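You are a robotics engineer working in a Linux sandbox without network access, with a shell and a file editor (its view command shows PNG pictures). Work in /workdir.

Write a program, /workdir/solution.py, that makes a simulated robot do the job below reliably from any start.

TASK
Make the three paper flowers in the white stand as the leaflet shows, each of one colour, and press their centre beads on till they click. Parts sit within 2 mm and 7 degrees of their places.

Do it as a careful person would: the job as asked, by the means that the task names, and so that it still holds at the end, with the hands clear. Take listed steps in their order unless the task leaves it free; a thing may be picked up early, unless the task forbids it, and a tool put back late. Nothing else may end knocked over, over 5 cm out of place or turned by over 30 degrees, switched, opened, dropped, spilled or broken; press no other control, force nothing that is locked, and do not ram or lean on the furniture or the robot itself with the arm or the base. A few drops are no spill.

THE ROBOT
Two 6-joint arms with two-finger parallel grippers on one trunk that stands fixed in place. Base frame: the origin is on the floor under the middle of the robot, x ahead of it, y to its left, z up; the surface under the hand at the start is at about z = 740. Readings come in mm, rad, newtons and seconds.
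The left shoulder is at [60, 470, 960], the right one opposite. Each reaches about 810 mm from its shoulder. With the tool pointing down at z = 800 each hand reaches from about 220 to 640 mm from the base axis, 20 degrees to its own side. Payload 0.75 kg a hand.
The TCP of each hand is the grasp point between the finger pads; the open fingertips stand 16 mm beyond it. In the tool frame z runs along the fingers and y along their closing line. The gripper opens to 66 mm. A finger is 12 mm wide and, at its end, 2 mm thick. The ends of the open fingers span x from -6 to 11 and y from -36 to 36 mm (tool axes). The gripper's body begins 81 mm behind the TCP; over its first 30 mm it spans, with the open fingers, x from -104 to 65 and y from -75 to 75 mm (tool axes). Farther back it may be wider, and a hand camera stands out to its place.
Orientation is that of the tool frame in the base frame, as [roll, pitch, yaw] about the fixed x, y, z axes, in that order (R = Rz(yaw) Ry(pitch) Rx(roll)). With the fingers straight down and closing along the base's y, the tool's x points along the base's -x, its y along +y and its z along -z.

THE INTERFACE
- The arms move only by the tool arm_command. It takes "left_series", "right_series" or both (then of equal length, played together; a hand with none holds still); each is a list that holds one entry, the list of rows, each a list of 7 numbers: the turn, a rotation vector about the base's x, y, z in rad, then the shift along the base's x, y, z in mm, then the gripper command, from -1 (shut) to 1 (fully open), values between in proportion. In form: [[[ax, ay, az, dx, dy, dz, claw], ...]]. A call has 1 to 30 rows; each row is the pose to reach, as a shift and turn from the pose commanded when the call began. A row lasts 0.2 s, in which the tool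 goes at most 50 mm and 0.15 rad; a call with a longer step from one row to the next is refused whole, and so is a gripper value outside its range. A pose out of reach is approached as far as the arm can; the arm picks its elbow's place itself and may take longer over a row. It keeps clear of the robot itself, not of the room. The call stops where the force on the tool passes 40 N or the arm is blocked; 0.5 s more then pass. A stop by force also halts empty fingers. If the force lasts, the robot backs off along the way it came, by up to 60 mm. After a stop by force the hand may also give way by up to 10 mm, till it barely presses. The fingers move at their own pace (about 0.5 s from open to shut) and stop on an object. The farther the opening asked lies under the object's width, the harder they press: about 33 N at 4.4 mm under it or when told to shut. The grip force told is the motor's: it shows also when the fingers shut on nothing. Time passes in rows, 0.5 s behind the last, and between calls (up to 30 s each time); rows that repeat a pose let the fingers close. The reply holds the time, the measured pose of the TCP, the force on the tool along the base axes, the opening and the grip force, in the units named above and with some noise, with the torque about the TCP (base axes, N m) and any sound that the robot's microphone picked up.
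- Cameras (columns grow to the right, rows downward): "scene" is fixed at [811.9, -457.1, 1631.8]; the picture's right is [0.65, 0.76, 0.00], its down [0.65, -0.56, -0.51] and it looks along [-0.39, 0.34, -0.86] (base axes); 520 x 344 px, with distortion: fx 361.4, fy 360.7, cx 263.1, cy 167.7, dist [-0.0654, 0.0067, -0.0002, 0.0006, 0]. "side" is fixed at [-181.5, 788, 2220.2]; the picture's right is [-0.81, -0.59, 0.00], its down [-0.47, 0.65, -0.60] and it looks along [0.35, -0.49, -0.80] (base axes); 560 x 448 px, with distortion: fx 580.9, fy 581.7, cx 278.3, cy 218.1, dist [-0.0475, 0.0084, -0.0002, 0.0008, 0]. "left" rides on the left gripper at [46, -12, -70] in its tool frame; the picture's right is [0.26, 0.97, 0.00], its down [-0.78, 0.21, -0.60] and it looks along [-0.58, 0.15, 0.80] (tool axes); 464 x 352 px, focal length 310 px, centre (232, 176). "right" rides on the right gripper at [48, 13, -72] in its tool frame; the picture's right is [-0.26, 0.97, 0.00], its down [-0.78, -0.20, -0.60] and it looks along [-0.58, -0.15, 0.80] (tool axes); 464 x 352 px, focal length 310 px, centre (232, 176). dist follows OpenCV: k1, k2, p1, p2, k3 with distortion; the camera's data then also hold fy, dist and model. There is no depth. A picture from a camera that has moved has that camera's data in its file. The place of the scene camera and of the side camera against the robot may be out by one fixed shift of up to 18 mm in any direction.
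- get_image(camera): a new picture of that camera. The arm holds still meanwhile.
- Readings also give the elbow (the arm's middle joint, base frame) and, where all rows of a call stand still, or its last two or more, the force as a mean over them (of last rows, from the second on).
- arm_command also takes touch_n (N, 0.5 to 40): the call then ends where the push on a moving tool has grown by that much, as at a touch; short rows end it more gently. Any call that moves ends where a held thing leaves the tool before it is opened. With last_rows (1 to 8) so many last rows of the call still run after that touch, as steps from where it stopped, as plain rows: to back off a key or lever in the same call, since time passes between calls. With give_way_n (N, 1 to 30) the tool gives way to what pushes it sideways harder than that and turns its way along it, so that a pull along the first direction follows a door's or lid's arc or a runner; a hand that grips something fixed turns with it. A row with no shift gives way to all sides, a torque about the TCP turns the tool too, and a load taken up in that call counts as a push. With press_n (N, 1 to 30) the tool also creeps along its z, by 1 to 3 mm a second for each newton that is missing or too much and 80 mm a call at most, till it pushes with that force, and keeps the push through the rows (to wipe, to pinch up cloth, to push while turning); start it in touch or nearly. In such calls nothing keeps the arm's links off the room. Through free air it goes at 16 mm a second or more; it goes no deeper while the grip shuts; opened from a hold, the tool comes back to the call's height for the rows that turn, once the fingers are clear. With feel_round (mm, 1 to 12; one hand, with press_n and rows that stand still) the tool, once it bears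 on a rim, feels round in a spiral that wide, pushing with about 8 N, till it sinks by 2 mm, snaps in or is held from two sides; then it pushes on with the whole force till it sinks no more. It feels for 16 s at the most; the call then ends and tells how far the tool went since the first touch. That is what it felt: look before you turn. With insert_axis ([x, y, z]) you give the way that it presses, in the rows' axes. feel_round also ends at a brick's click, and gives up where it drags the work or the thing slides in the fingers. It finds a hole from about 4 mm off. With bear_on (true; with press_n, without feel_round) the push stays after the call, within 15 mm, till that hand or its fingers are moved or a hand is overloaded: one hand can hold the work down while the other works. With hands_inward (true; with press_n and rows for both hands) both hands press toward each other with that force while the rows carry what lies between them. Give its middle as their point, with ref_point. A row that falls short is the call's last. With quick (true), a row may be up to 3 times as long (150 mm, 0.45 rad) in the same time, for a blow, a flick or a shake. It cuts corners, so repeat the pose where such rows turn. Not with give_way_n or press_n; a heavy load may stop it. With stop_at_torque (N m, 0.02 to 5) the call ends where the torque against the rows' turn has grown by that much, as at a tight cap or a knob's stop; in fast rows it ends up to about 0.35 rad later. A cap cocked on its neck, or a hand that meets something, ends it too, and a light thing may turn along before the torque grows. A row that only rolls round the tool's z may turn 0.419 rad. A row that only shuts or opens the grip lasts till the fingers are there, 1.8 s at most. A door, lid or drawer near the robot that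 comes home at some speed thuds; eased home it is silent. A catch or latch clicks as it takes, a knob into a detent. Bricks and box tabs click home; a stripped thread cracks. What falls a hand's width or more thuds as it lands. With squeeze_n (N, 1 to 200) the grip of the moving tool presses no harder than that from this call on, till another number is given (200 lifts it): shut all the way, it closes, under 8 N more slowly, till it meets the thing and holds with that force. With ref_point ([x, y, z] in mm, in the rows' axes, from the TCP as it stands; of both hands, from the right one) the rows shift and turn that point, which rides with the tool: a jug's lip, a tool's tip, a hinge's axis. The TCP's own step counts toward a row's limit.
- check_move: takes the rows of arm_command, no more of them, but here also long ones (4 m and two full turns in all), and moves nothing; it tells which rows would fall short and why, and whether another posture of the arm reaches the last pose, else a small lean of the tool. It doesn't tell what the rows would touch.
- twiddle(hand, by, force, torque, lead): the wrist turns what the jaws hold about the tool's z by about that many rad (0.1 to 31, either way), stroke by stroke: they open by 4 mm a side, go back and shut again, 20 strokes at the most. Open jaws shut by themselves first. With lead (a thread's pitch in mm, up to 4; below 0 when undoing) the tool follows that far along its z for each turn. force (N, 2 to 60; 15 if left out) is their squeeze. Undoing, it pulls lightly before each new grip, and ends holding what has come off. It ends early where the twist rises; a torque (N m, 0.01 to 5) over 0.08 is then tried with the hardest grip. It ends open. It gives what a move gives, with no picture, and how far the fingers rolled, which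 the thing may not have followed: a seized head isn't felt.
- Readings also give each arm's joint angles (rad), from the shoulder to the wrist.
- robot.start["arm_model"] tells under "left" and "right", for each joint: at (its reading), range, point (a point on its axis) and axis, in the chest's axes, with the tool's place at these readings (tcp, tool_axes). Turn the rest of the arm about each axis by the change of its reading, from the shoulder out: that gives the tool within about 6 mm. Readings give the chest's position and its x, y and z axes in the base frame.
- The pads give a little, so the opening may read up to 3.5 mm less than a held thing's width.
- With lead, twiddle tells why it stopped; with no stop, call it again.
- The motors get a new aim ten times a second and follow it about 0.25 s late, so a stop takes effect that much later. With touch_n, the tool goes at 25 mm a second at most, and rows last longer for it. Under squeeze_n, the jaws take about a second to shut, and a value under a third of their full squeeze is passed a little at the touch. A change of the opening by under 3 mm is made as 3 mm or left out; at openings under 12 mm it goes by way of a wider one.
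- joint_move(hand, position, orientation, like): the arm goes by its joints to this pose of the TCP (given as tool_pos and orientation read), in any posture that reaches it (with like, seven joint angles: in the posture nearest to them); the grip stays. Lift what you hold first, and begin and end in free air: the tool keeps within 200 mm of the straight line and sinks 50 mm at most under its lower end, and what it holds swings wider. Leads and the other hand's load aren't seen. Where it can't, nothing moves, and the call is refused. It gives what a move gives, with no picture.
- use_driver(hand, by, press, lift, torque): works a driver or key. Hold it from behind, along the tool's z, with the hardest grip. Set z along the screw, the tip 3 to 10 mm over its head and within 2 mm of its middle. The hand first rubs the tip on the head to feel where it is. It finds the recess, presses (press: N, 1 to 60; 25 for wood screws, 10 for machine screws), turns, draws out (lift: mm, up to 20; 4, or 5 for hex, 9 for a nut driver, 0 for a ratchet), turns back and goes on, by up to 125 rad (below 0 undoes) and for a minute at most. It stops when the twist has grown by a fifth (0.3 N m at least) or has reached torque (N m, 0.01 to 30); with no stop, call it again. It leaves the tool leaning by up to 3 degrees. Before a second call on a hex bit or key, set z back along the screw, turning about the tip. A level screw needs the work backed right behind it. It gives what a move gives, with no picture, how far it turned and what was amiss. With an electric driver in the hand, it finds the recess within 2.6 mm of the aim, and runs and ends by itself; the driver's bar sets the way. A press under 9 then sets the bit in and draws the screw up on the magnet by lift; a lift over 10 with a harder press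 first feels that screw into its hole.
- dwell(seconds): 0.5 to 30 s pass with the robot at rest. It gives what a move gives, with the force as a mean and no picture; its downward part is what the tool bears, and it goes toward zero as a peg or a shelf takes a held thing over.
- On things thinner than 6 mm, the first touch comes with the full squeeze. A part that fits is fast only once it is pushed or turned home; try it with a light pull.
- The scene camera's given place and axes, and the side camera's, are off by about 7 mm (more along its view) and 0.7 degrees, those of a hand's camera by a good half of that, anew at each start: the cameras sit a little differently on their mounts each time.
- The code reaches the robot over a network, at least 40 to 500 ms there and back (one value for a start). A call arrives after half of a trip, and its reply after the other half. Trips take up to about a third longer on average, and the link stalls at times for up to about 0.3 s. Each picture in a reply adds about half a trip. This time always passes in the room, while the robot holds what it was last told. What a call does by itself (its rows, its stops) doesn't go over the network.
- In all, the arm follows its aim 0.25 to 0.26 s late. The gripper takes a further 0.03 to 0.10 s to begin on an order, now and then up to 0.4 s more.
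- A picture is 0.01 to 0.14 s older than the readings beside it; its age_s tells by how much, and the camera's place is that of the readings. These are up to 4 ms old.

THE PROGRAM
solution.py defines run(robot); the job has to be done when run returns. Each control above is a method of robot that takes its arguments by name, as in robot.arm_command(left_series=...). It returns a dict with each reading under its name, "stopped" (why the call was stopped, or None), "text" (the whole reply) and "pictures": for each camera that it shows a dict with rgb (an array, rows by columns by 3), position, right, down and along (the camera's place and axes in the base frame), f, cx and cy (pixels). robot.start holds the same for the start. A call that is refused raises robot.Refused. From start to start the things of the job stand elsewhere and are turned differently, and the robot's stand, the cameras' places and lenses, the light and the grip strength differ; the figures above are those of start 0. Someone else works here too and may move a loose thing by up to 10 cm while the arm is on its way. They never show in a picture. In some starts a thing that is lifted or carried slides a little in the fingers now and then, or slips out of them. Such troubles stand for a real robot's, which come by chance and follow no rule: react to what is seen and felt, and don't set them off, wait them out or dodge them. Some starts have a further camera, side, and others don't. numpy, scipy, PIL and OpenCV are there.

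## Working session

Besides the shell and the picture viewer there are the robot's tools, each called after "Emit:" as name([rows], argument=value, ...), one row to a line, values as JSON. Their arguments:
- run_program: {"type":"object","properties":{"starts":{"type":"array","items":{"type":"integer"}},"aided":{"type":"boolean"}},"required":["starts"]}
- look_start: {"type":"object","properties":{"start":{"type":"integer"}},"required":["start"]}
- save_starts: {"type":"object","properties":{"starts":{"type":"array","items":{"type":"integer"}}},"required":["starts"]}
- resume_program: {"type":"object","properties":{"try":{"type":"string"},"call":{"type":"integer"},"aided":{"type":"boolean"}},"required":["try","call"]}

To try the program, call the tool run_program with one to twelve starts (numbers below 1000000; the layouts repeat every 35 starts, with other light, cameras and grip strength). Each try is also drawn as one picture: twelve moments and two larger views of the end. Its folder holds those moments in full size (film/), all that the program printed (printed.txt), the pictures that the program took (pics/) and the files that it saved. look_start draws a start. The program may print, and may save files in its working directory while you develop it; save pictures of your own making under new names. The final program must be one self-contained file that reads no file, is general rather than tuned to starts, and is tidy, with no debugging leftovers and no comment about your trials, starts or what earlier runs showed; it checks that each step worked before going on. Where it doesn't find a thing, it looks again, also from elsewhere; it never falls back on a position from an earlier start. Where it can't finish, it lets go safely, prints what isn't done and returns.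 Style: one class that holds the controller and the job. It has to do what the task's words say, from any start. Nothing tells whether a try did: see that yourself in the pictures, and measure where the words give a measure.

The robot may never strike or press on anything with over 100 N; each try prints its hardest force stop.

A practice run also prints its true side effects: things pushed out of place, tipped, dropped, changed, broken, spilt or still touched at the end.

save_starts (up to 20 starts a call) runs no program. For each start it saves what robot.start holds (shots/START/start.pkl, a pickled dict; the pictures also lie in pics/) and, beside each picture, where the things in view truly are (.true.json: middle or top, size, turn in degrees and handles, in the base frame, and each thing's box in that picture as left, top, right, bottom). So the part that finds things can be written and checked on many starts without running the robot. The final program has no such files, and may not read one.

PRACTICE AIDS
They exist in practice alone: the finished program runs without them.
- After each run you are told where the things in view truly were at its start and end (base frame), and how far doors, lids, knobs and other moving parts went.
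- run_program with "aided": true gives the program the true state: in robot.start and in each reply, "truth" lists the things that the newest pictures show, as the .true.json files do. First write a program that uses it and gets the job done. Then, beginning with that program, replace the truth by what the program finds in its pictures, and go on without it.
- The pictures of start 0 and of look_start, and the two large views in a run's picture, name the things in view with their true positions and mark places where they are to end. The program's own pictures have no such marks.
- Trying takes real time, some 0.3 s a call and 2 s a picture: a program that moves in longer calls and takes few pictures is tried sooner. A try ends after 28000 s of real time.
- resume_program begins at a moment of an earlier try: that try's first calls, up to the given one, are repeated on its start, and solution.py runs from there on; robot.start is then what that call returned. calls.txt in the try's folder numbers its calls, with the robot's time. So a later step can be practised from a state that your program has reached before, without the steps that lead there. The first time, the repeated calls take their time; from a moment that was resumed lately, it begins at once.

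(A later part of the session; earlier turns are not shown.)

```bash
cd /workdir && cat src/c1_vision.py src/c2_find.py
```

```text
# ---------------------------------------------------------------- seeing

def blur(image, sigma):
    return cv2.GaussianBlur(np.asarray(image, np.float32), (0, 0), sigma)


def grow(mask, pixels):
    """Widens a mask by so many pixels, or narrows it if that is below zero."""
    disc = cv2.getStructuringElement(cv2.MORPH_ELLIPSE, (2 * abs(pixels) + 1,) * 2)
    return (cv2.dilate if pixels > 0 else cv2.erode)(mask.astype(np.uint8), disc) > 0


def white_of(rgb):
    """The colour of the brightest neutral things in a picture."""
    pixels = cv2.blur(rgb.astype(np.float32), (5, 5)).reshape(-1, 3)
    floor = pixels.min(1)
    return np.median(pixels[floor >= np.percentile(floor, 94)], 0)


def colour_mask(shot, colour):
    """Pixels of one hue, whatever their brightness."""
    if colour not in shot.masks:
        smooth = blur(shot.image, 0.8) + 0.015
        red, blue = np.log(smooth[..., 0] / smooth[..., 1]), np.log(smooth[..., 2] / smooth[..., 1])
        hue, least = np.radians(TINTS[colour][0]), TINTS[colour][1]
        strength = red * np.cos(hue) + blue * np.sin(hue)
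        stray = np.abs(blue * np.cos(hue) - red * np.sin(hue))
        shot.masks[colour] = ((strength > least) & (stray < 0.04 + 0.24 * strength)
                              & (smooth.max(2) > 0.08) & shot.clear)
    return shot.masks[colour]


def blobs(mask, least):
    """The mask's connected patches, each as an array of (column, row)."""
    count, labels = cv2.connectedComponents(grow(grow(mask, 1), -1).astype(np.uint8))
    sizes = np.bincount(labels.ravel(), minlength=count)
    return [np.argwhere(labels == k)[:, ::-1].astype(float) for k in range(1, count) if sizes[k] >= least]


def project(shot, points):
    local = apply(invert(shot.pose), points)
    return local[..., :2] / np.maximum(local[..., 2:], 5.0) * shot.focal + shot.centre


def rays(shot, pixels):
    flat = (np.asarray(pixels, float) - shot.centre) / shot.focal
    return np.concatenate([flat, np.ones_like(flat[..., :1])], -1) @ shot.pose[:3, :3].T


def on_level(shot, pixels, height):
    """Where the pixels' rays meet a level plane."""
    eye, ways = shot.pose[:3, 3], rays(shot, pixels)
    return eye + ways * ((height - eye[2]) / np.minimum(ways[..., 2], -0.05))[..., None]


def scale_at(shot, point):
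    """Pixels a millimetre at a point."""
    return shot.focal / max(apply(invert(shot.pose), point)[2], 5.0)


def window(shot, points, margin):
    """The part of the picture round some points, as left, top, right, bottom."""
    pixels, size = project(shot, points), shot.image.shape[1::-1]
    low = np.clip(pixels.min(0) - margin, 0, size).astype(int)
    return (*low, *np.clip(pixels.max(0) + margin + 1, 0, size).astype(int))


def crop(image, box):
    return image[box[1]:box[3], box[0]:box[2]]


def render(shot, shape, pose, box, sigma=1.0):
    """How much of each pixel in the box the shape covers."""
    size, fine = (box[2] - box[0], box[3] - box[1]), 3
    pixels = ((project(shot, apply(pose, shape.points)) - box[:2] + 0.5) * fine - 0.5) * 16
    pieces = np.split(np.round(pixels).astype(np.int32), shape.cuts)
    canvas = np.zeros((size[1] * fine, size[0] * fine), np.uint8)
    for piece in pieces[:shape.solids]:
        cv2.fillConvexPoly(canvas, cv2.convexHull(piece), 255, 8, 4)
    for piece in pieces[shape.solids:shape.solids + shape.sheets]:
        cv2.fillPoly(canvas, [piece], 255, 8, 4)
    rims = pieces[shape.solids + shape.sheets:]
    for pair in zip(rims[::2], rims[1::2]):
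        area, common = cv2.intersectConvexConvex(*(cv2.convexHull(rim.astype(np.float32)) for rim in pair))
        if area > 0:
            cv2.fillConvexPoly(canvas, np.round(common).astype(np.int32), 0, 8, 4)
    return blur(cv2.resize(canvas, size, interpolation=cv2.INTER_AREA), sigma) / 255


def unmix(image, model, clear):
    """Each pixel's share of the thing's colour against the colour beside it, and how sure that is."""
    def local_colour(where):
        weight = (where & clear).astype(np.float32)
        return blur(image * weight[..., None], 2.5) / (blur(weight, 2.5)[..., None] + 1e-6), blur(weight, 2.5) > 0.01

    (inner, has_inner), (outer, has_outer) = local_colour(model > 0.88), local_colour(model < 0.06)
    ii, io, oo = (inner * inner).sum(2), (inner * outer).sum(2), (outer * outer).sum(2)
    pi, po = (image * inner).sum(2), (image * outer).sum(2)
    slack = 2e-3 * ii * oo / (ii + oo + 1e-6) + 1e-5
    ii, io, oo, pi, po = ii + slack, io + slack, oo + slack, pi + slack, po + slack
    own, other = np.maximum(pi * oo - po * io, 0), np.maximum(po * ii - pi * io, 0)
    contrast = (ii * oo - io * io) / np.maximum(ii, oo)
    return own / (own + other + 1e-12), contrast / (contrast + 0.03 ** 2) * (has_inner & has_outer & clear)


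def fit(shape, colours, pose, shots, trust=(30.0, 30.0, 0.6, 1.0), stages=(3.0, 1.5, 0, 0)):
    """Moves a shape till its outline matches the pictures.

    A stage above zero matches the colour masks blurred by so many pixels, a zero the fine edges.
    Trust is the expected error of the given pose: place and height (mm), tilt and spin (rad).
    Returns the pose and the share of the outline's area that still disagrees.
    """
    first, miss = pose, 9.0
    stiffness = np.diag(1 / np.repeat(trust, (2, 1, 2, 1)) ** 2)

    def moved(start, step):
        axes = start[:3, :3] @ turn(step[3:])
        return frame(apply(start, shape.centre) + step[:3] - axes @ shape.centre, axes)

    for stage in stages:
        sigma, views = max(stage, 1.0), []
        for shot in shots:
            box = window(shot, apply(pose, shape.points), 6 + 3 * stage)
            if min(box[2] - box[0], box[3] - box[1]) < 10:
                continue
            clear = crop(shot.clear, box)
            mask = crop(np.any([colour_mask(shot, colour) for colour in colours], 0), box)
            if stage:
                seen, weight = blur(mask, sigma) / (blur(clear, sigma) + 1e-6), clear.astype(np.float32)
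            else:
                seen, weight = unmix(crop(shot.image, box), render(shot, shape, pose, box), clear)
            views.append((shot, box, seen, weight, mask))
        if not views:
            return pose, 9.0
        pixel = sigma / scale_at(views[0][0], apply(pose, shape.centre))
        probes = np.diag([0.6 * pixel] * 3 + [2.5 * pixel / shape.size] * 3)
        for _ in range(4 if stage else 2):
            gone = np.r_[apply(pose, shape.centre) - apply(first, shape.centre),
                         first[:3, :3].T @ turn_between(first, pose)]
            normal, pull = stiffness.copy(), -stiffness @ gone
            for shot, box, seen, weight, _ in views:
                error = seen - render(shot, shape, pose, box, sigma)
                slopes = np.array([(render(shot, shape, moved(pose, probe), box, sigma)
                                    - render(shot, shape, moved(pose, -probe), box, sigma)).ravel() / (2 * probe.sum())
                                   for probe in probes])
                weighted = slopes * (4 * sigma * weight / (1 + (error / 0.4) ** 2)).ravel()
                normal += weighted @ slopes.T
                pull += weighted @ error.ravel()
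            step = np.linalg.solve(normal, pull)
            step /= max(1.0, length(step[3:]) / 0.3)
            pose = moved(pose, step)
            if (np.abs(step) < 0.3 * probes.diagonal()).all():
                break
    wrong = total = 0.0
    for shot, box, _, _, mask in views:
        model, clear = render(shot, shape, pose, box), crop(shot.clear, box)
        near = grow(model > 0.5, 4) & clear
        wrong += np.clip(np.abs(blur(mask, 1.0) - model) * 2 - 0.5, 0, 1)[near].sum()
        total += model[clear].sum()
    return pose, wrong / total if total > 20 else 9.0


def refit(shape, colour, pose, shots, reach=3.0):
    """Fits a part near its known pose; it keeps its height and tilt unless the pictures clearly tell otherwise."""
    spin = 1e-4 if shape is SHAPES["bead"] else 0.2
    free, free_miss = fit(shape, [colour], pose, shots, (reach, 3, 0.15, spin), (reach + 1, 2, 0, 0))
    start = frame([*apply(free, shape.centre)[:2], apply(pose, shape.centre)[2]], pose[:3, :3]) @ frame(-shape.centre)
    start = start @ frame(axes=rotation(2, (pose[:3, :3].T @ turn_between(pose, free))[2]))
    kept, kept_miss = fit(shape, [colour], start, shots, (2, 1e-3, 1e-4, spin), (1.5, 0, 0))
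    changed = abs((apply(free, shape.centre) - apply(kept, shape.centre))[2]) > 2.5 or free[:3, 2] @ pose[:3, 2] < 0.996
    return (free, free_miss) if changed and free_miss < kept_miss - 0.01 else (kept, kept_miss)


def petal_guesses(shot, colour):
    """Flat-lying cups or collars that could explain the patches of one colour."""
    guesses = []
    for pixels in blobs(colour_mask(shot, colour), 60):
        spots = on_level(shot, pixels, BOARD_Z + 6)
        middle = spots.mean(0)
        offsets = (spots - middle)[:, :2]
        radii = length(offsets)
        reach = np.percentile(radii, 97) * 1.03
        if not 10 < reach < 38:
            continue
        outer = radii > 0.75 * reach
        spin = np.angle((radii[outer] ** 4 * np.exp(6j * heading(offsets[outer]))).sum()) / 6
        kinds = ["collar"] if colour == "green" else sorted(CUPS, key=lambda k: abs(np.log(SHAPES[k].radius / reach)))
        guesses.append((kinds[0], frame(middle - 6 * UP, rotation(2, spin))))
    return guesses


def sample(image, pixels, outside=0):
    """The image's values at the pixels."""
    columns, rows = np.moveaxis(np.round(np.clip(pixels, -9, 9999)).astype(int), -1, 0)
    inside = (columns >= 0) & (columns < image.shape[1]) & (rows >= 0) & (rows < image.shape[0])
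    values = image[np.where(inside, rows, 0), np.where(inside, columns, 0)]
    values[~inside] = outside
    return values


def shown(shot, shape, pose):
    """The share of a shape that is in the picture and not behind a finger."""
    return sample(shot.clear, project(shot, apply(pose, shape.points))).mean()


def without(shot, *bodies):
    """The same picture with the convex hulls of some sets of points left out."""
    hidden = np.zeros(shot.clear.shape, np.uint8)
    for points in bodies:
        if apply(invert(shot.pose), points)[:, 2].max() > 5:
            cv2.fillConvexPoly(hidden, cv2.convexHull(np.round(project(shot, points)).astype(np.int32)), 1)
    clear = shot.clear & (hidden == 0)
    return Record(**{**vars(shot), "clear": clear, "masks": {name: mask & clear for name, mask in shot.masks.items()}})


# ---------------------------------------------------------------- finding things

# The table is mapped on a level grid, with x along the rows and y along the columns.
CELL = 2.0
GRID = np.stack(np.meshgrid(np.arange(200, 841, CELL), np.arange(-560, 561, CELL), indexing="ij"), -1)


def from_above(shots, picture_of, height):
    """What each picture shows at the grid's points at one height; NaN where it doesn't show them."""
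    views = []
    for shot in shots:
        to_world = np.array([[0, CELL, GRID[0, 0, 0]], [CELL, 0, GRID[0, 0, 1]], [0, 0, height], [0, 0, 1]])
        lens = np.array([[shot.focal, 0, shot.centre[0]], [0, shot.focal, shot.centre[1]], [0, 0, 1]])
        picture = np.where(shot.clear, picture_of(shot), np.nan).astype(np.float32)
        views.append(cv2.warpPerspective(picture, lens @ invert(shot.pose)[:3] @ to_world, GRID.shape[1::-1],
                                         flags=cv2.WARP_INVERSE_MAP | cv2.INTER_LINEAR, borderValue=np.nan))
    return np.array(views)


def mean_view(shots, picture_of, height):
    """The mean of the views from above; it fades to zero where few pictures see."""
    views = from_above(shots, picture_of, height)
    return (np.nansum(views, 0) / (np.isfinite(views).sum(0) + 0.25)).astype(np.float32)


def votes(shots, colour, height):
    return mean_view(shots, lambda shot: colour_mask(shot, colour), height)


def edge_view(shots, height):
    """The slopes, along x and y, of how much the table looks like white board."""
    def whiteness(shot):
        logs = np.log(blur(shot.image, 1.0) + 0.03)
        return logs[..., 0] - 0.5 * logs[..., 1]

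    views = from_above(shots, whiteness, height)
    slopes = [np.clip(np.gradient(views, axis=axis), -0.05, 0.05) / 0.05 for axis in (1, 2)]
    return [(np.nansum(slope, 0) / (np.isfinite(slope).sum(0) + 0.5)).astype(np.float32) for slope in slopes]


def best_match(maps, pattern, reach, angles, allowed=True):
    """The level pose at which a pattern, a function of its own coordinates and its angle, fits the maps best."""
    steps = np.arange(-(reach // CELL), reach // CELL + 1) * CELL
    offsets = np.stack(np.meshgrid(steps, steps, indexing="ij"), -1)

    def attempt(angle):
        kernels = pattern(*np.moveaxis(offsets @ rotation(2, angle)[:2, :2], -1, 0), angle)
        score = sum(cv2.filter2D(values, -1, np.float32(kernel), borderType=cv2.BORDER_CONSTANT)
                    for values, kernel in zip(maps, kernels))
        cell = np.unravel_index(np.argmax(np.where(allowed, score, -np.inf)), score.shape)
        return score[cell], angle, cell

    coarse = max(map(attempt, angles))[1]
    score, angle, cell = max(map(attempt, coarse + (angles[1] - angles[0]) * np.linspace(-0.6, 0.6, 7)))
    return score, frame([*GRID[cell], 0], rotation(2, angle))


def outline_pattern(half_u, half_v):
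    """The inward slopes along the edges of a bright rectangle."""
    def pattern(u, v, angle):
        along_u = -np.sign(u) * np.exp(-((np.abs(u) - half_u) / 3) ** 2) * (np.abs(v) < half_v)
        along_v = -np.sign(v) * np.exp(-((np.abs(v) - half_v) / 3) ** 2) * (np.abs(u) < half_u)
        total = np.abs(along_u).sum() + np.abs(along_v).sum()
        return np.tensordot(rotation(2, angle)[:2, :2], [along_u, along_v], 1) / total
    return pattern


def card_pattern(u, v, _):
    beyond = np.maximum(np.abs(u) - 98, np.abs(v) - 27)
    inside, border = beyond < 0, (beyond > 0) & (beyond < 6)
    return [inside / inside.sum() - 0.5 * border / border.sum()]


def find_boards(shots):
    slopes, angles = edge_view(shots, BOARD_Z), np.radians(np.arange(-15, 16, 1.5))
    found = [best_match(slopes, outline_pattern(*BOARD_HALF), 190, angles, GRID[..., 1] * MIRROR[side] > 100)
             for side in SIDES]
    return [pose for _, pose in found]


def find_easel(shots):
    """The middle of the leaflet's lower edge, with x pointing into it."""
    def pattern(u, v, angle):
        edge = np.exp(-(u / 4) ** 2) * (np.abs(v) < 205)
        return np.multiply.outer([np.cos(angle), np.sin(angle)], edge / edge.sum())

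    allowed = (GRID[..., 0] > 600) & (np.abs(GRID[..., 1]) < 200)
    return best_match(edge_view(shots, TABLE_Z + 3), pattern, 210, np.radians(np.arange(-30, 31, 1.5)), allowed)[1]


def easel_body(easel):
    """The corners of the space that the leaflet and its prop take up."""
    return apply(easel, np.r_[box_corners((-3, 190), (-215, 215), [TABLE_Z]), box_corners((125, 145), (-215, 215), [1005])])


def find_card(shots, height, allowed=True):
    """The pose of the card's upper face if it lies level at that height, else None."""
    score, pose = best_match([votes(shots, "green", height)], card_pattern, 112, np.radians(np.arange(0, 180, 4)), allowed)
    return shifted(pose, height * UP) if score > 0.45 else None


def dots(shot, size):
    """How much darker each pixel is than its surroundings, for spots up to a size in pixels."""
    grey = blur(shot.image.mean(2), 0.7)
    around = cv2.morphologyEx(grey, cv2.MORPH_CLOSE, cv2.getStructuringElement(cv2.MORPH_ELLIPSE, (size | 1,) * 2))
    return 1 - grey / (around + 1e-3)


def find_bare_stand(shots, allowed=True):
    """The stand by its three holes and its outline."""
    def holes(shot):
        return dots(shot, int(16 * shot.focal / (shot.pose[2, 3] - STAND_Z)))

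    def pattern(u, v, angle):
        spots = sum(np.exp(-((u - k * PITCH) ** 2 + v ** 2) / 3 ** 2) for k in (-1, 0, 1))
        plain = (np.abs(u) < 95) & (np.abs(v) < 22)
        return [spots / spots.sum() - 3 * plain / plain.sum(), *outline_pattern(105, 34)(u, v, angle)]

    maps = [mean_view(shots, holes, STAND_Z - 3), *edge_view(shots, STAND_Z)]
    score, pose = best_match(maps, pattern, 116, np.radians(np.arange(0, 180, 3)), allowed)
    return shifted(pose, STAND_Z * UP) if score > 0.35 else None


def peaks(values, least, apart, most):
    """The places of a map's highest peaks."""
    values, places = values.copy(), []
    while values.max() > least and len(places) < most:
        places.append(GRID[np.unravel_index(np.argmax(values), values.shape)])
        values[length(GRID - places[-1]) < apart] = 0
    return places


def best_views(shots, shape, pose, count=3):
    """The pictures that show the most of a shape, largest."""
    worth = [shown(shot, shape, pose) ** 4 * scale_at(shot, pose[:3, 3]) for shot in shots]
    return [shots[k] for k in np.argsort(worth)[::-1][:count] if shown(shots[k], shape, pose) > 0.5]


def resting(shape, place, axes):
    """The pose of a shape with its middle over a place and its lowest point at about the boards' height."""
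    pose = frame([*place, 0] - axes @ shape.centre, axes)
    return shifted(pose, (BOARD_Z - 3 - lowest(shape, pose)) * UP)


def lowest(shape, pose):
    return apply(pose, shape.points)[:, 2].min()


def lying_guesses(kind):
    """Rounds of orientations that a loose part may have, the likeliest first."""
    quarters = np.arange(4) * np.pi / 2
    if kind == "bead":
        return [[np.eye(3), *(rotation(2, quarters + 0.4) @ rotation(1, np.pi / 2))]]
    if kind == "stem":
        return [rotation(2, np.arange(16) * np.pi / 8) @ rotation(1, np.pi / 2)]
    spins = rotation(2, np.arange(3) * SIXTH / 3)
    return [spins, [rotation(2, a) @ rotation(1, 0.6) @ spin for a in quarters for spin in spins[:2]],
            spins @ rotation(1, np.pi)]


def fit_loose(kinds, colour, place, shots):
    """The best fit, as (miss, kind, pose), of a part that lies on the table near a place, any way round."""
    shape = SHAPES[kinds[0]]
    views = best_views(shots, shape, resting(shape, place, np.eye(3)))
    trust = (8.0, 8.0, 0.6, 1e-3 if kinds[0] in ("bead", "stem") else 1.0)
    best = 9.0, None, None
    for doubt, guesses in zip((0.0, 0.01, 0.06), lying_guesses(kinds[0])):
        if not views or best[0] < 0.08 or 0.7 < best[0] < 9:
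            break
        tries = [(*fit(SHAPES[kind], [colour], resting(SHAPES[kind], place, axes), views[:2], trust, (2.5,)), kind)
                 for kind in kinds for axes in guesses]
        for pose, _, kind in sorted(tries, key=lambda attempt: attempt[1])[:2]:
            pose, miss = fit(SHAPES[kind], [colour], pose, views, trust, (1.2, 0))
            if miss + doubt < best[0] and TABLE_Z - 7 < lowest(SHAPES[kind], pose) < BOARD_Z + 14:
                best = miss + doubt, kind, pose
    return best


def find_loose(shots, colour, kinds, allowed, count):
    """Up to so many parts of one colour that lie on the table, as (kind, pose)."""
    found, kinds = [], list(kinds)
    seen = votes(shots, colour, BOARD_Z + 4) * allowed
    for _ in range(count + 3):
        likely = blur(seen, 2) - blur(seen, 9) if kinds == ["bead"] else blur(seen, 7 / CELL)
        if len(found) == count or likely.max() < 0.1:
            break
        place = GRID[np.unravel_index(np.argmax(likely), likely.shape)]
        miss, kind, pose = fit_loose(kinds, colour, place, shots)
        seen[length(GRID - place) < 12] = 0
        if miss < (0.3 if kind in ("bead", "stem") else 0.2):
            found.append((kind, pose))
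            for *spot, _, radius in as_balls(kind, pose):
                seen[length(GRID - spot) < radius + 8] = 0
            if kind in CUPS:
                kinds.remove(kind)
    return found


def block_under(foot):
    return foot[:3, 3] * [1, 1, 0] + box_corners((-12, 12), (-12, 12), (BOARD_Z, BOARD_Z + BLOCK))


def find_standing_stems(shots):
    """Stems that stand in their blocks."""
    shaft = np.mean([votes(shots, "green", BOARD_Z + height) for height in (35, 50, 65, 80, 92)], 0)
    block = blur(votes(shots, "wood", BOARD_Z + BLOCK - 4), 3)
    seen = (blur(shaft, 0.7) - blur(shaft, 4)) * (block > 0.15)
    return [frame([*place, BOARD_Z]) for place in peaks(seen, 0.28, 25, 3)]


def smooth_sample(image, pixels):
    pixels = np.asarray(pixels, np.float32).reshape(len(pixels), -1, 2)
    return cv2.remap(image, pixels[..., 0], pixels[..., 1], cv2.INTER_LINEAR, borderMode=cv2.BORDER_REPLICATE)


def find_hole(shot, guess, reach):
    """The middle of a countersunk hole of the stand within reach of a guess, at the guess's height, or None."""
    shade = np.log(blur(shot.image.mean(2), 0.5) + 0.02)
    outward = ring(1, 0, count=32)

    def rim(places, radius, sunk):
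        inner, outer = (project(shot, places[:, None] + outward * (radius + step) - sunk * UP) for step in (-0.35, 0.35))
        rise = np.tanh((smooth_sample(shade, outer) - smooth_sample(shade, inner)) / 0.15)
        return (rise * sample(shot.clear, outer)).mean(1)

    for span, step in ((reach, 0.4), (0.5, 0.08)):
        steps = np.arange(-span, span + 0.01, step)
        places = guess + box_corners(steps, steps, [0])
        scores = rim(places, 4.1, 0.9) + 0.7 * rim(places, 5.15, 0)
        guess = places[np.argmax(scores)]
    print('hole score', scores.max().round(2))
    return guess if scores.max() > 0.5 else None


def woodenness(logs):
    """How much logarithms of colours look like the pins' pale wood, from 0 to 1."""
    red, blue = logs[..., 0] - logs[..., 1], logs[..., 2] - logs[..., 1]
    strength, stray = 0.47 * red - 0.88 * blue, 0.88 * red + 0.47 * blue
    return (np.exp(-(stray / (0.05 + 0.15 * np.abs(strength))) ** 2)
            * np.clip(np.minimum(strength - 0.02, 0.7 - strength) / 0.08, 0, 1))


def find_pin(shot, guess, reach):
    """The middle of a pin's top within reach of a guess, at the guess's height, or None."""
    logs = np.log(blur(shot.image, 0.5) + 0.03)
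    outward = ring(1, 0, count=32)
    far = np.clip(1.3 + 3 * outward @ unit((guess - shot.pose[:3, 3]) * [1, 1, 0]), 0, 1)
    for span, step in ((reach, 0.35), (0.45, 0.075)):
        steps = np.arange(-span, span + 0.01, step)
        places = guess + box_corners(steps, steps, [0])
        pixels = [project(shot, places[:, None] + outward * radius - sunk * UP)
                  for radius, sunk in ((1.0, 0.0), (2.1, 0.7), (2.9, 1.0), (3.5, 1.0))]
        top, inner, outer, beyond = (smooth_sample(logs, spots) for spots in pixels)
        edge = np.tanh(length(outer - inner) / 0.35) * sample(shot.clear, pixels[2])
        wooden = np.maximum(woodenness(top), np.clip(top.min(-1) / 0.1 + 0.5, 0, 1)).mean(1) + woodenness(inner).mean(1)
        scores = edge * (0.25 + far * (1 - woodenness(beyond)))
        scores = scores.sum(1) / (0.25 + far).sum() * np.sqrt(wooden / 2)
        guess = places[np.argmax(scores)]
    print('pin score', scores.max().round(2))
    return guess if scores.max() > 0.5 else None


def meeting_point(sightings, height, doubt):
    """Where the rays from pictures through points meet, at about a known height."""
    normal, pull = np.outer(UP, UP) / doubt ** 2, UP * height / doubt ** 2
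    for shot, point in sightings:
        way = unit(point - shot.pose[:3, 3])
        across = (np.eye(3) - np.outer(way, way)) / 0.2 ** 2
        normal, pull = normal + across, pull + across @ point
    return np.linalg.solve(normal, pull)


def stalk_view(shot, pose, *clutter):
    """A picture made fit for matching a stem's green part: its shoulder counts even before the fingers, its pin doesn't."""
    everything = Record(**{**vars(shot), "clear": np.ones_like(shot.clear), "masks": {}})
    shoulder = ~without(everything, apply(pose, ring(10, SHOULDER_Z))).clear
    everything.clear = without(shot, *clutter).clear | (shoulder & ~grow(shot.clear, 5))
    return without(everything, apply(pose, rings((3.3, SHOULDER_Z), (3.5, STEM + 1))))
```

```bash
cd /workdir && cat src/d_head.py src/e_calib.py src/f_move.py
```

```text
# ---------------------------------------------------------------- the job

# How far joint offsets, link lengths, base place, base tilt, camera place and camera turn may be off.
ARM_ERRORS = np.array([.015, .015, .015, .06, .04, .06, 3, 3, 4, 4, 4, .006, .006, .5, .5, .5, .004, .004, .004])
FINGERTIPS = np.array([3.6, 0.0, 16.0])
# Where each hand looks at the whole table from: x, y, z, the lean's azimuth off the radial one, its tilt (degrees).
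OVERVIEW = {
    "left": ((480, 385, 1105, 15, 35), (405, 200, 1020, 20, 40), (490, 260, 980, 30, 50), (335, -80, 975, 35, 50),
             (290, 105, 1000, 110, 50), (330, 330, 960, 175, 15), (300, 425, 1075, 160, 15),
             (465, 385, 1030, -170, 20), (480, 315, 1020, -160, 20), (445, 155, 990, -140, 15)),
    "right": ((470, -415, 1065, -20, 30), (550, -410, 1035, -15, 45), (545, -235, 1010, -25, 50),
              (385, -85, 980, -20, 50), (310, 110, 1035, -50, 50), (440, -115, 1080, -75, 30),
              (530, -300, 990, -110, 35), (370, -50, 985, -145, 5), (480, -240, 985, 200, 5), (300, -205, 1050, 150, 20)),
}


class Florist:
    """Controls both arms and does the job."""

    def __init__(self, robot):
        self.robot = robot
        self.arms = {}
        for side in SIDES:
            picture = robot.start["pictures"][side]
            axes = Rotation.from_matrix(np.transpose([picture[name] for name in ("right", "down", "along")]))
            tool = forward(side, read_joints(robot.start, side))
            self.arms[side] = Record(mount=invert(tool) @ frame(picture["position"], axes.as_matrix()),
                                     white=white_of(picture["rgb"]), aim=tool, grip=1.0, bias=np.zeros(6),
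                                     roughness=np.ones(6), synced=False, parked=False, held=None, shot=None)
            self.set_errors(side, np.zeros(len(ARM_ERRORS)), [])
        self.take_readings(robot.start)
        self.overview = []
        self.parts = []
        self.fixtures = np.zeros((0, 4))
        self.stand = None


    # ------------------------------------------------------------ calibration

    def arm_parts(self, side, errors=None):
        """An arm's true base, joint offsets, link lengths and camera mount."""
        arm = self.arms[side]
        e = (arm.errors if errors is None else errors) * ARM_ERRORS
        base = frame(SHOULDER[side] + e[8:11], turn([e[11], e[12], 0])) @ frame(-SHOULDER[side])
        mount = frame(FINGERTIPS + e[13:16], turn(e[16:19])) @ frame(-FINGERTIPS) @ arm.mount
        return Record(base=base, offsets=e[:6], links=LINKS + [e[6], e[7], 0], mount=mount)

    def tool_pose(self, side, joints=None, model=None):
        """Where the tool truly is at these joint readings."""
        model = model or self.arms[side].model
        joints = self.arms[side].joints if joints is None else joints
        return model.base @ forward(side, joints + model.offsets, model.links)

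    def joints_for(self, side, pose):
        """The joint readings at which the tool truly has this pose."""
        model = self.arms[side].model
        return inverse(side, invert(model.base) @ pose, model.links) - model.offsets

    def set_errors(self, side, errors, shots):
        arm = self.arms[side]
        arm.errors = errors
        arm.model = self.arm_parts(side)
        for shot in shots:
            if shot.side == side:
                shot.tool = self.tool_pose(side, shot.joints)
                shot.pose = shot.tool @ arm.model.mount

    def find_fingers(self, side, shots):
        """Places the camera on the hand by the outline of the open fingers, which stay dark in all pictures."""
        arm = self.arms[side]
        dark = np.max([shot.image for shot in shots], 0).max(2) < 0.48
        filled = np.zeros(dark.shape, np.uint8)
        for pixels in blobs(grow(grow(dark, -3), 3), 3000):
            cv2.fillConvexPoly(filled, cv2.convexHull(pixels.astype(np.int32)), 1)
        view = Record(**vars(shots[0]))
        view.pose, view.clear = arm.mount, np.zeros(dark.shape, bool)
        view.clear[:270, 25:-25] = True
        view.masks = {"finger": grow(filled, -3) | (dark & grow(filled, 3))}
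        pose, miss = fit(finger_shape(OPEN, roots=False), ["finger"], frame(), [view], (8, 8, 5e-4, 5e-4), (10, 4, 1.5, 1))
        if miss > 0.05:
            return False
        arm.mount = invert(pose) @ arm.mount
        self.set_errors(side, arm.errors, shots)
        for shot in shots:
            shot.clear, shot.masks = self.past_fingers(shot), {}
        return True

    def past_fingers(self, shot):
        """The pixels that the fingers leave free."""
        height, width = shot.image.shape[:2]
        return ~grow(render(shot, finger_shape(shot.opening), shot.tool, (0, 0, width, height)) > 0.3, 2)

    @staticmethod
    def landmarks_in(shots):
        """Cups and collars that are wholly in view, as points in the cameras' frames."""
        marks = []
        for shot in shots:
            for colour in (*COLOURS, "green"):
                for kind, guess in petal_guesses(shot, colour):
                    shape = SHAPES[kind]
                    if shown(shot, shape, guess) < 0.85:
                        continue
                    pose, miss = fit(shape, [colour], guess, [shot], stages=(2.5, 0, 0))
                    if miss < 0.06 and shown(shot, shape, pose) > 0.93:
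                        marks.append(Record(shot=shot, colour=colour, lift=shape.centre[2], level=pose[2, 2] > 0.985,
                                            local=apply(invert(shot.pose) @ pose, shape.centre)))
        return marks

    def guess_wrist(self, side, marks):
        """The wrist offsets at which the pictures agree best on where the landmarks lie."""
        steps = np.arange(-3.5, 3.6, 0.45)
        tries = np.zeros((len(steps) ** 3, 6))
        tries[:, 3:] = box_corners(steps, steps, steps)
        joints = np.array([mark.shot.joints for mark in marks]) + (tries * ARM_ERRORS[:6])[:, None]
        cameras = forward(side, joints) @ self.arms[side].mount
        ways = (cameras[..., :3, :3] @ np.array([mark.local for mark in marks])[..., None])[..., 0]
        spots = cameras[..., :2, 3] + ways[..., :2] * (BOARD_Z + 4 - cameras[..., 2:3, 3]) / ways[..., 2:]
        score = -0.05 * (tries ** 2).sum(1)
        for i, a in enumerate(marks):
            for j, b in enumerate(marks[:i]):
                if a.colour == b.colour and a.shot is not b.shot:
                    score += np.exp(-(length(spots[:, i] - spots[:, j]) / 12) ** 2)
        return np.r_[tries[np.argmax(score)], np.zeros(len(ARM_ERRORS) - 6)]

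    def adjust(self, marks, gate, use_range):
        """Fits both arms' errors and the landmarks' places to all sightings; returns each arm's good sightings."""
        groups = []
        for mark in marks:
            spot = on_level(mark.shot, project(mark.shot, apply(mark.shot.pose, mark.local)), BOARD_Z + 4)
            near = [g for g in groups if g.colour == mark.colour and length(np.mean(g.spots, 0) - spot) < gate]
            if not near:
                near = [Record(colour=mark.colour, spots=[], marks=[])]
                groups += near
            near[0].spots.append(spot)
            near[0].marks.append(mark)
        groups = [g for g in groups if len(g.marks) > 1]
        if not groups:
            return {side: 0 for side in SIDES}
        seen = {side: [(k, mark) for k, g in enumerate(groups) for mark in g.marks if mark.shot.side == side]
                for side in SIDES}
        lifts = np.array([np.median([mark.lift for mark in g.marks]) for g in groups])
        level = np.array([np.mean([mark.level for mark in g.marks]) > 0.6 for g in groups])
        floors, doubt, count = np.full(len(groups), BOARD_Z - 2), np.full(len(groups), 5.0), len(ARM_ERRORS)

        def misfits(x, side):
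            if not seen[side]:
                return np.zeros((0, 3))
            model = self.arm_parts(side, x[SIDES.index(side) * count:][:count])
            cameras = self.tool_pose(side, np.array([mark.shot.joints for _, mark in seen[side]]), model) @ model.mount
            places = x[2 * count:].reshape(-1, 3)[[k for k, _ in seen[side]]]
            due, got = apply(invert(cameras), places[:, None])[:, 0], np.array([mark.local for _, mark in seen[side]])
            return np.c_[(due[:, :2] / due[:, 2:] - got[:, :2] / got[:, 2:]) / 1e-3,
                         (due[:, 2] / got[:, 2] - 1) / 0.02 * use_range]

        def residuals(x, softness):
            errors = np.concatenate([misfits(x, side) for side in SIDES])
            squared = (errors ** 2).sum(1, keepdims=True) / softness ** 2 + 1e-9
            return np.r_[(errors * np.sqrt(np.log1p(squared) / squared)).ravel(), x[:2 * count],
                         (x[2 * count + 2::3] - lifts - floors) / doubt]

        x = np.r_[self.arms["left"].errors, self.arms["right"].errors, np.ravel([np.mean(g.spots, 0) for g in groups])]
        for softness in (30, 8, 3):
            x = least_squares(residuals, x, args=(softness,), method="lm", ftol=1e-4).x
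        if use_range:
            feet, tries = x[2 * count + 2::3] - lifts, np.linspace(-6, 6, 49)[:, None]
            nearest = np.where(feet + tries > (TABLE_Z + BOARD_Z) / 2, BOARD_Z, TABLE_Z)
            closeness = np.exp(-((feet + tries - nearest) / 1.2) ** 2) * level
            best = np.argmax(closeness.sum(1) - 0.01 * tries[:, 0] ** 2)
            floors, doubt = nearest[best], np.where(closeness[best] > 0.2, 0.7, 8.0)
            x = least_squares(residuals, x, args=(3,), method="lm", ftol=1e-4).x
        for k, side in enumerate(SIDES):
            self.set_errors(side, x[k * count:][:count], self.overview)
        return {side: int((length(misfits(x, side)) < 4).sum()) for side in SIDES}

    def calibrate(self):
        """Learns from the overview how far each arm and camera truly is from its readings."""
        marks = self.landmarks_in(self.overview)
        for side in SIDES:
            own = [mark for mark in marks if mark.shot.side == side]
            if len(own) < 6:
                return False
            self.set_errors(side, self.guess_wrist(side, own), self.overview)
        self.adjust(marks, 25, False)
        return min(self.adjust(self.landmarks_in(self.overview), 10, True).values()) >= 9
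    # ------------------------------------------------------------ moving

    def take_readings(self, reply):
        self.reply = reply
        for side, arm in self.arms.items():
            arm.joints, arm.opening = read_joints(reply, side), reply[side + "_grip_width"]

    def send(self, side, aims, **options):
        """Plays commanded poses, one a row; returns False if the robot stopped on the way."""
        arm = self.arms[side]
        arm.parked = False
        for first in range(0, len(aims), 21):
            batch = aims[first:first + 21]
            rows = [[*map(float, turn_between(arm.aim, aim)), *map(float, aim[:3, 3] - arm.aim[:3, 3]), arm.grip]
                    for aim in batch]
            self.take_readings(self.robot.arm_command(**{side + "_series": [rows]}, **options))
            arm.aim = batch[-1]
            if self.reply["stopped"]:
                arm.aim, arm.synced = forward(side, arm.joints - self.band(side, arm.joints).mean(0)), False
                return False
        return True

    def jump(self, side, aim):
        """Goes through free air to a commanded pose, which makes the arm's aim known exactly."""
        self.take_readings(self.robot.joint_move(
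            hand=side, position=aim[:3, 3].tolist(), like=joint_readings(side, inverse(side, aim)),
            orientation=Rotation.from_matrix(aim[:3, :3]).as_euler("xyz").tolist()))
        self.arms[side].aim, self.arms[side].synced = aim, True

    def set_opening(self, side, opening):
        """Sets the opening that the next rows ask for."""
        self.arms[side].grip = float(np.clip(2 * opening / OPEN - 1, -1, 1))

    def band(self, side, joints):
        """The least and the most by which each joint at rest leads its command."""
        arm, (sag, friction) = self.arms[side], joint_loads(side, joints)
        return sag + arm.bias + np.outer([-1, 1], friction * arm.roughness)

    def follow(self, side, path):
        """Moves along a finely sampled path of joint readings, with the commands leading by the friction."""
        arm = self.arms[side]
        bands = np.linspace(self.band(side, path[0]), self.band(side, path[-1]), len(path) - 1)
        lead, commands = path[0] - inverse(side, arm.aim), []
        for before, joints, band in zip(path, path[1:], bands):
            lead = np.clip(lead - 4 * (joints - before), *band)
            commands.append(joints - lead)
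        aims, rows = forward(side, np.array(commands)), [arm.aim]
        for k, aim in enumerate(aims[1:]):
            left = length(aims[-1, :3, 3] - aim[:3, 3])
            if (length(aim[:3, 3] - rows[-1][:3, 3]) > min(46, 10 + 0.8 * left)
                    or length(turn_between(rows[-1], aim)) > 0.145):
                rows.append(aims[k])
        return self.send(side, rows[1:] + [aims[-1]] * 2)

    def path_through(self, side, poses):
        """Joint readings from the present ones through true poses, finely sampled."""
        knots = [self.arms[side].joints, *(self.joints_for(side, pose) for pose in poses)]
        pieces = [np.linspace(a, b, int(np.abs((b - a) * [1, 1, 1, .5, .5, .4]).sum() / 0.006) + 2)[1:]
                  for a, b in zip(knots, knots[1:])]
        return np.concatenate([knots[:1], *pieces])

    def travel(self, side, pose):
        """Takes the tool to a pose by the lowest way that has room, arriving from above."""
        arm, other = self.arms[side], SIDES[1 - SIDES.index(side)]
        if not self.arms[other].parked:
            self.park(other)
        if not arm.synced:
            self.jump(side, arm.aim)
        start, obstacles, best = self.tool_pose(side), self.obstacles(), None
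        opening = max(arm.opening, (arm.grip + 1) * OPEN / 2)
        enough = min(22, self.room(side, np.array([start, pose]), opening, obstacles).min() - 2)
        for height in (0, 830, 880, 930, 980, 1030):
            rise = np.arange(start[2, 3] + 25, height + 25, 25) - start[2, 3]
            fall = np.arange(pose[2, 3] + 12, max(height + 25, pose[2, 3] + 13), 25)[::-1] - pose[2, 3]
            knots = [shifted(start, up * UP) for up in rise] + [shifted(pose, up * UP) for up in fall]
            path = self.path_through(side, [within_reach(side, knot) for knot in knots] + [pose])
            poses = self.tool_pose(side, path[::5])
            away = np.minimum(*(length((poses - end)[:, :3].reshape(-1, 12) * np.tile([80, 80, 80, 1], 3))
                                for end in (start, pose)))
            spare = (self.room(side, poses, opening, obstacles) - np.minimum(enough + 0.15 * away, 25)).min()
            if best is None or spare > best[0]:
                best = spare, path
            if spare >= 0:
                break
        return self.follow(side, best[1])

    def park(self, side):
        """Takes a hand out of the other's way."""
        arm = self.arms[side]
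        other = self.arms[SIDES[1 - SIDES.index(side)]]
        other_parked, other.parked = other.parked, True
        rest = frame([290, 450 * MIRROR[side], 1080], leaning(np.pi, 0))
        if self.overview:
            rest = rest @ frame(axes=rotation(2, np.clip(arm.joints[5], -2.4, 2.4)))
            self.travel(side, rest)
        else:
            self.jump(side, rest)
        arm.parked, other.parked = True, other_parked

    def best_aim(self, side, joints, aim, goal, point, seconds):
        """The next command that most surely brings a point of the tool to its place in the goal pose.

        Small turns only unsettle the wrist, so the command keeps its orientation if that is nearly right.
        """
        wanted = self.joints_for(side, goal)
        band, step = self.band(side, wanted), wanted - joints
        fresh = forward(side, wanted - band.mean(0) + np.clip(step / 0.004, -1, 1) * (band[1] - band[0]) / 2)
        if length(turn_between(aim, fresh)) < (0.02 if length(step) > 0.04 else 0.05):
            fresh = frame(fresh[:3, 3], aim[:3, :3])
        weights = np.array([1, 1, 0.3])
        levers = weights @ jacobian(side, wanted)[:3] ** 2
        draws = np.random.default_rng(0).normal(size=(600, 3))
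        draws[0] = 0
        for spread in (3.0, 1.0, 0.3):
            tries = shifted(fresh, draws * spread * [1, 1, 1.5])
            rests, variances = after_friction(joints, inverse(side, tries), band, seconds)
            misses = apply(self.tool_pose(side, rests), point) - apply(goal, point)
            best = np.argmin(misses ** 2 @ weights + variances @ levers)
            fresh = tries[best]
        return fresh, rests[best]

    def glide(self, side, goal, point=FINGERTIPS, pace=8.0, rest=1):
        """Moves straight to a near pose, so many mm a row, rests there for some rows, and learns from the outcome."""
        arm = self.arms[side]
        start, before = self.tool_pose(side), arm.joints
        swing = turn_between(start, goal)
        way = apply(goal, point) - apply(start, point)
        count = int(max(length(way) / pace, length(swing) / 0.08)) + 1
        joints, aims = before, [arm.aim]
        arm.bias *= 0.9
        for k in range(1, count + 1):
            axes = turn(swing * k / count) @ start[:3, :3]
            pose = frame(apply(start, point) + way * k / count - axes @ point, axes)
            aim, joints = self.best_aim(side, joints, aims[-1], pose, point, 1.0 + 0.2 * rest if k == count else 0.2)
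            aims.append(aim)
        if not self.send(side, aims[1:] + aims[-1:] * rest):
            return False
        surprise, step = np.clip(arm.joints - joints, -0.008, 0.008), arm.joints - before
        arm.bias += 0.26 * surprise
        dragged = -np.sign(step) * (np.abs(step) > 0.003) * surprise / joint_loads(side, joints)[1]
        arm.roughness = np.clip(arm.roughness + 0.04 * dragged, 0.7, 1.4)
        return True

    def steer(self, side, goal, point=FINGERTIPS, within=(1.0, 1.0), tries=4, pace=8.0):
        """Glides, and corrects, till the tool's point is within so many mm of its place, sideways and in height."""
        for k in range(tries + 1):
            miss = apply(self.tool_pose(side), point) - apply(goal, point)
            if length(miss[:2]) < within[0] and abs(miss[2]) < within[1]:
                return True
            if k == tries or not self.glide(side, goal, point, pace, rest=14 if length(miss) < 2 else 1):
                return False

    def obstacles(self, but=None):
        """All that is known to stand on the table, as balls: x, y, z, radius."""
        held = [arm.held.part for arm in self.arms.values() if arm.held]
        things = [thing for thing in [self.stand, *self.parts]
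                  if thing and thing.pose is not None and not any(thing is other for other in [but, *held])]
        return np.concatenate([self.fixtures, *(as_balls(thing.kind, thing.pose) for thing in things)])

    def room(self, side, poses, opening, obstacles, load=True):
        """For each pose, the least gap from the hand and its load to the obstacles and the boards."""
        held = self.arms[side].held if load else None
        lowest = apply(poses, hand_corners(opening))[..., 2].min(-1) - BOARD_Z
        if load:
            lowest = np.minimum(lowest, apply(poses, FINGERTIPS)[:, 2] - BOARD_Z - 4)
        gaps = [lowest]
        wrists = apply(poses, [0, 0, -90])
        pairs = np.nonzero(length(obstacles[:, :3] - wrists[:, None]) < 200)
        local = np.einsum("nij,ni->nj", poses[pairs[0], :3, :3], obstacles[pairs[1], :3] - poses[pairs[0], :3, 3])
        near = hand_gap(local, opening)
        if held:
            shape = SHAPES[held.part.kind]
            inside = apply(invert(held.pose), local)
            beyond = np.maximum(np.abs(inside - shape.centre) - np.ptp(shape.points, axis=0) / 2, 0)
            near = np.minimum(near, length(beyond))
            gaps.append(apply(poses @ held.pose, shape.balls[:, :3])[..., 2].min(-1) - BOARD_Z - 4)
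        gaps = np.min(gaps, 0)
        np.minimum.at(gaps, pairs[0], near - obstacles[pairs[1], 3])
        return gaps

    def look(self, side):
        """A picture from the hand's camera, with the camera's true place."""
        arm, picture = self.arms[side], self.robot.get_image(camera=side)["pictures"][side]
        shot = Record(side=side, image=(picture["rgb"] / arm.white).astype(np.float32), joints=arm.joints,
                      opening=arm.opening, focal=picture["f"], centre=np.array([picture["cx"], picture["cy"]]) - 0.5,
                      tool=self.tool_pose(side), masks={})
        shot.pose = shot.tool @ arm.model.mount
        shot.clear = self.past_fingers(shot)
        arm.shot = shot
        return shot

    def look_round(self, side):
        """Takes one hand's pictures of the whole table."""
        shots = []
        self.set_opening(side, OPEN)
        for *place, azimuth, tilt in OVERVIEW[side]:
            azimuth = np.radians(azimuth) + heading(place - SHOULDER[side])
            self.travel(side, frame(place, leaning(azimuth, np.radians(tilt))))
            shots.append(self.look(side))
        return shots
```

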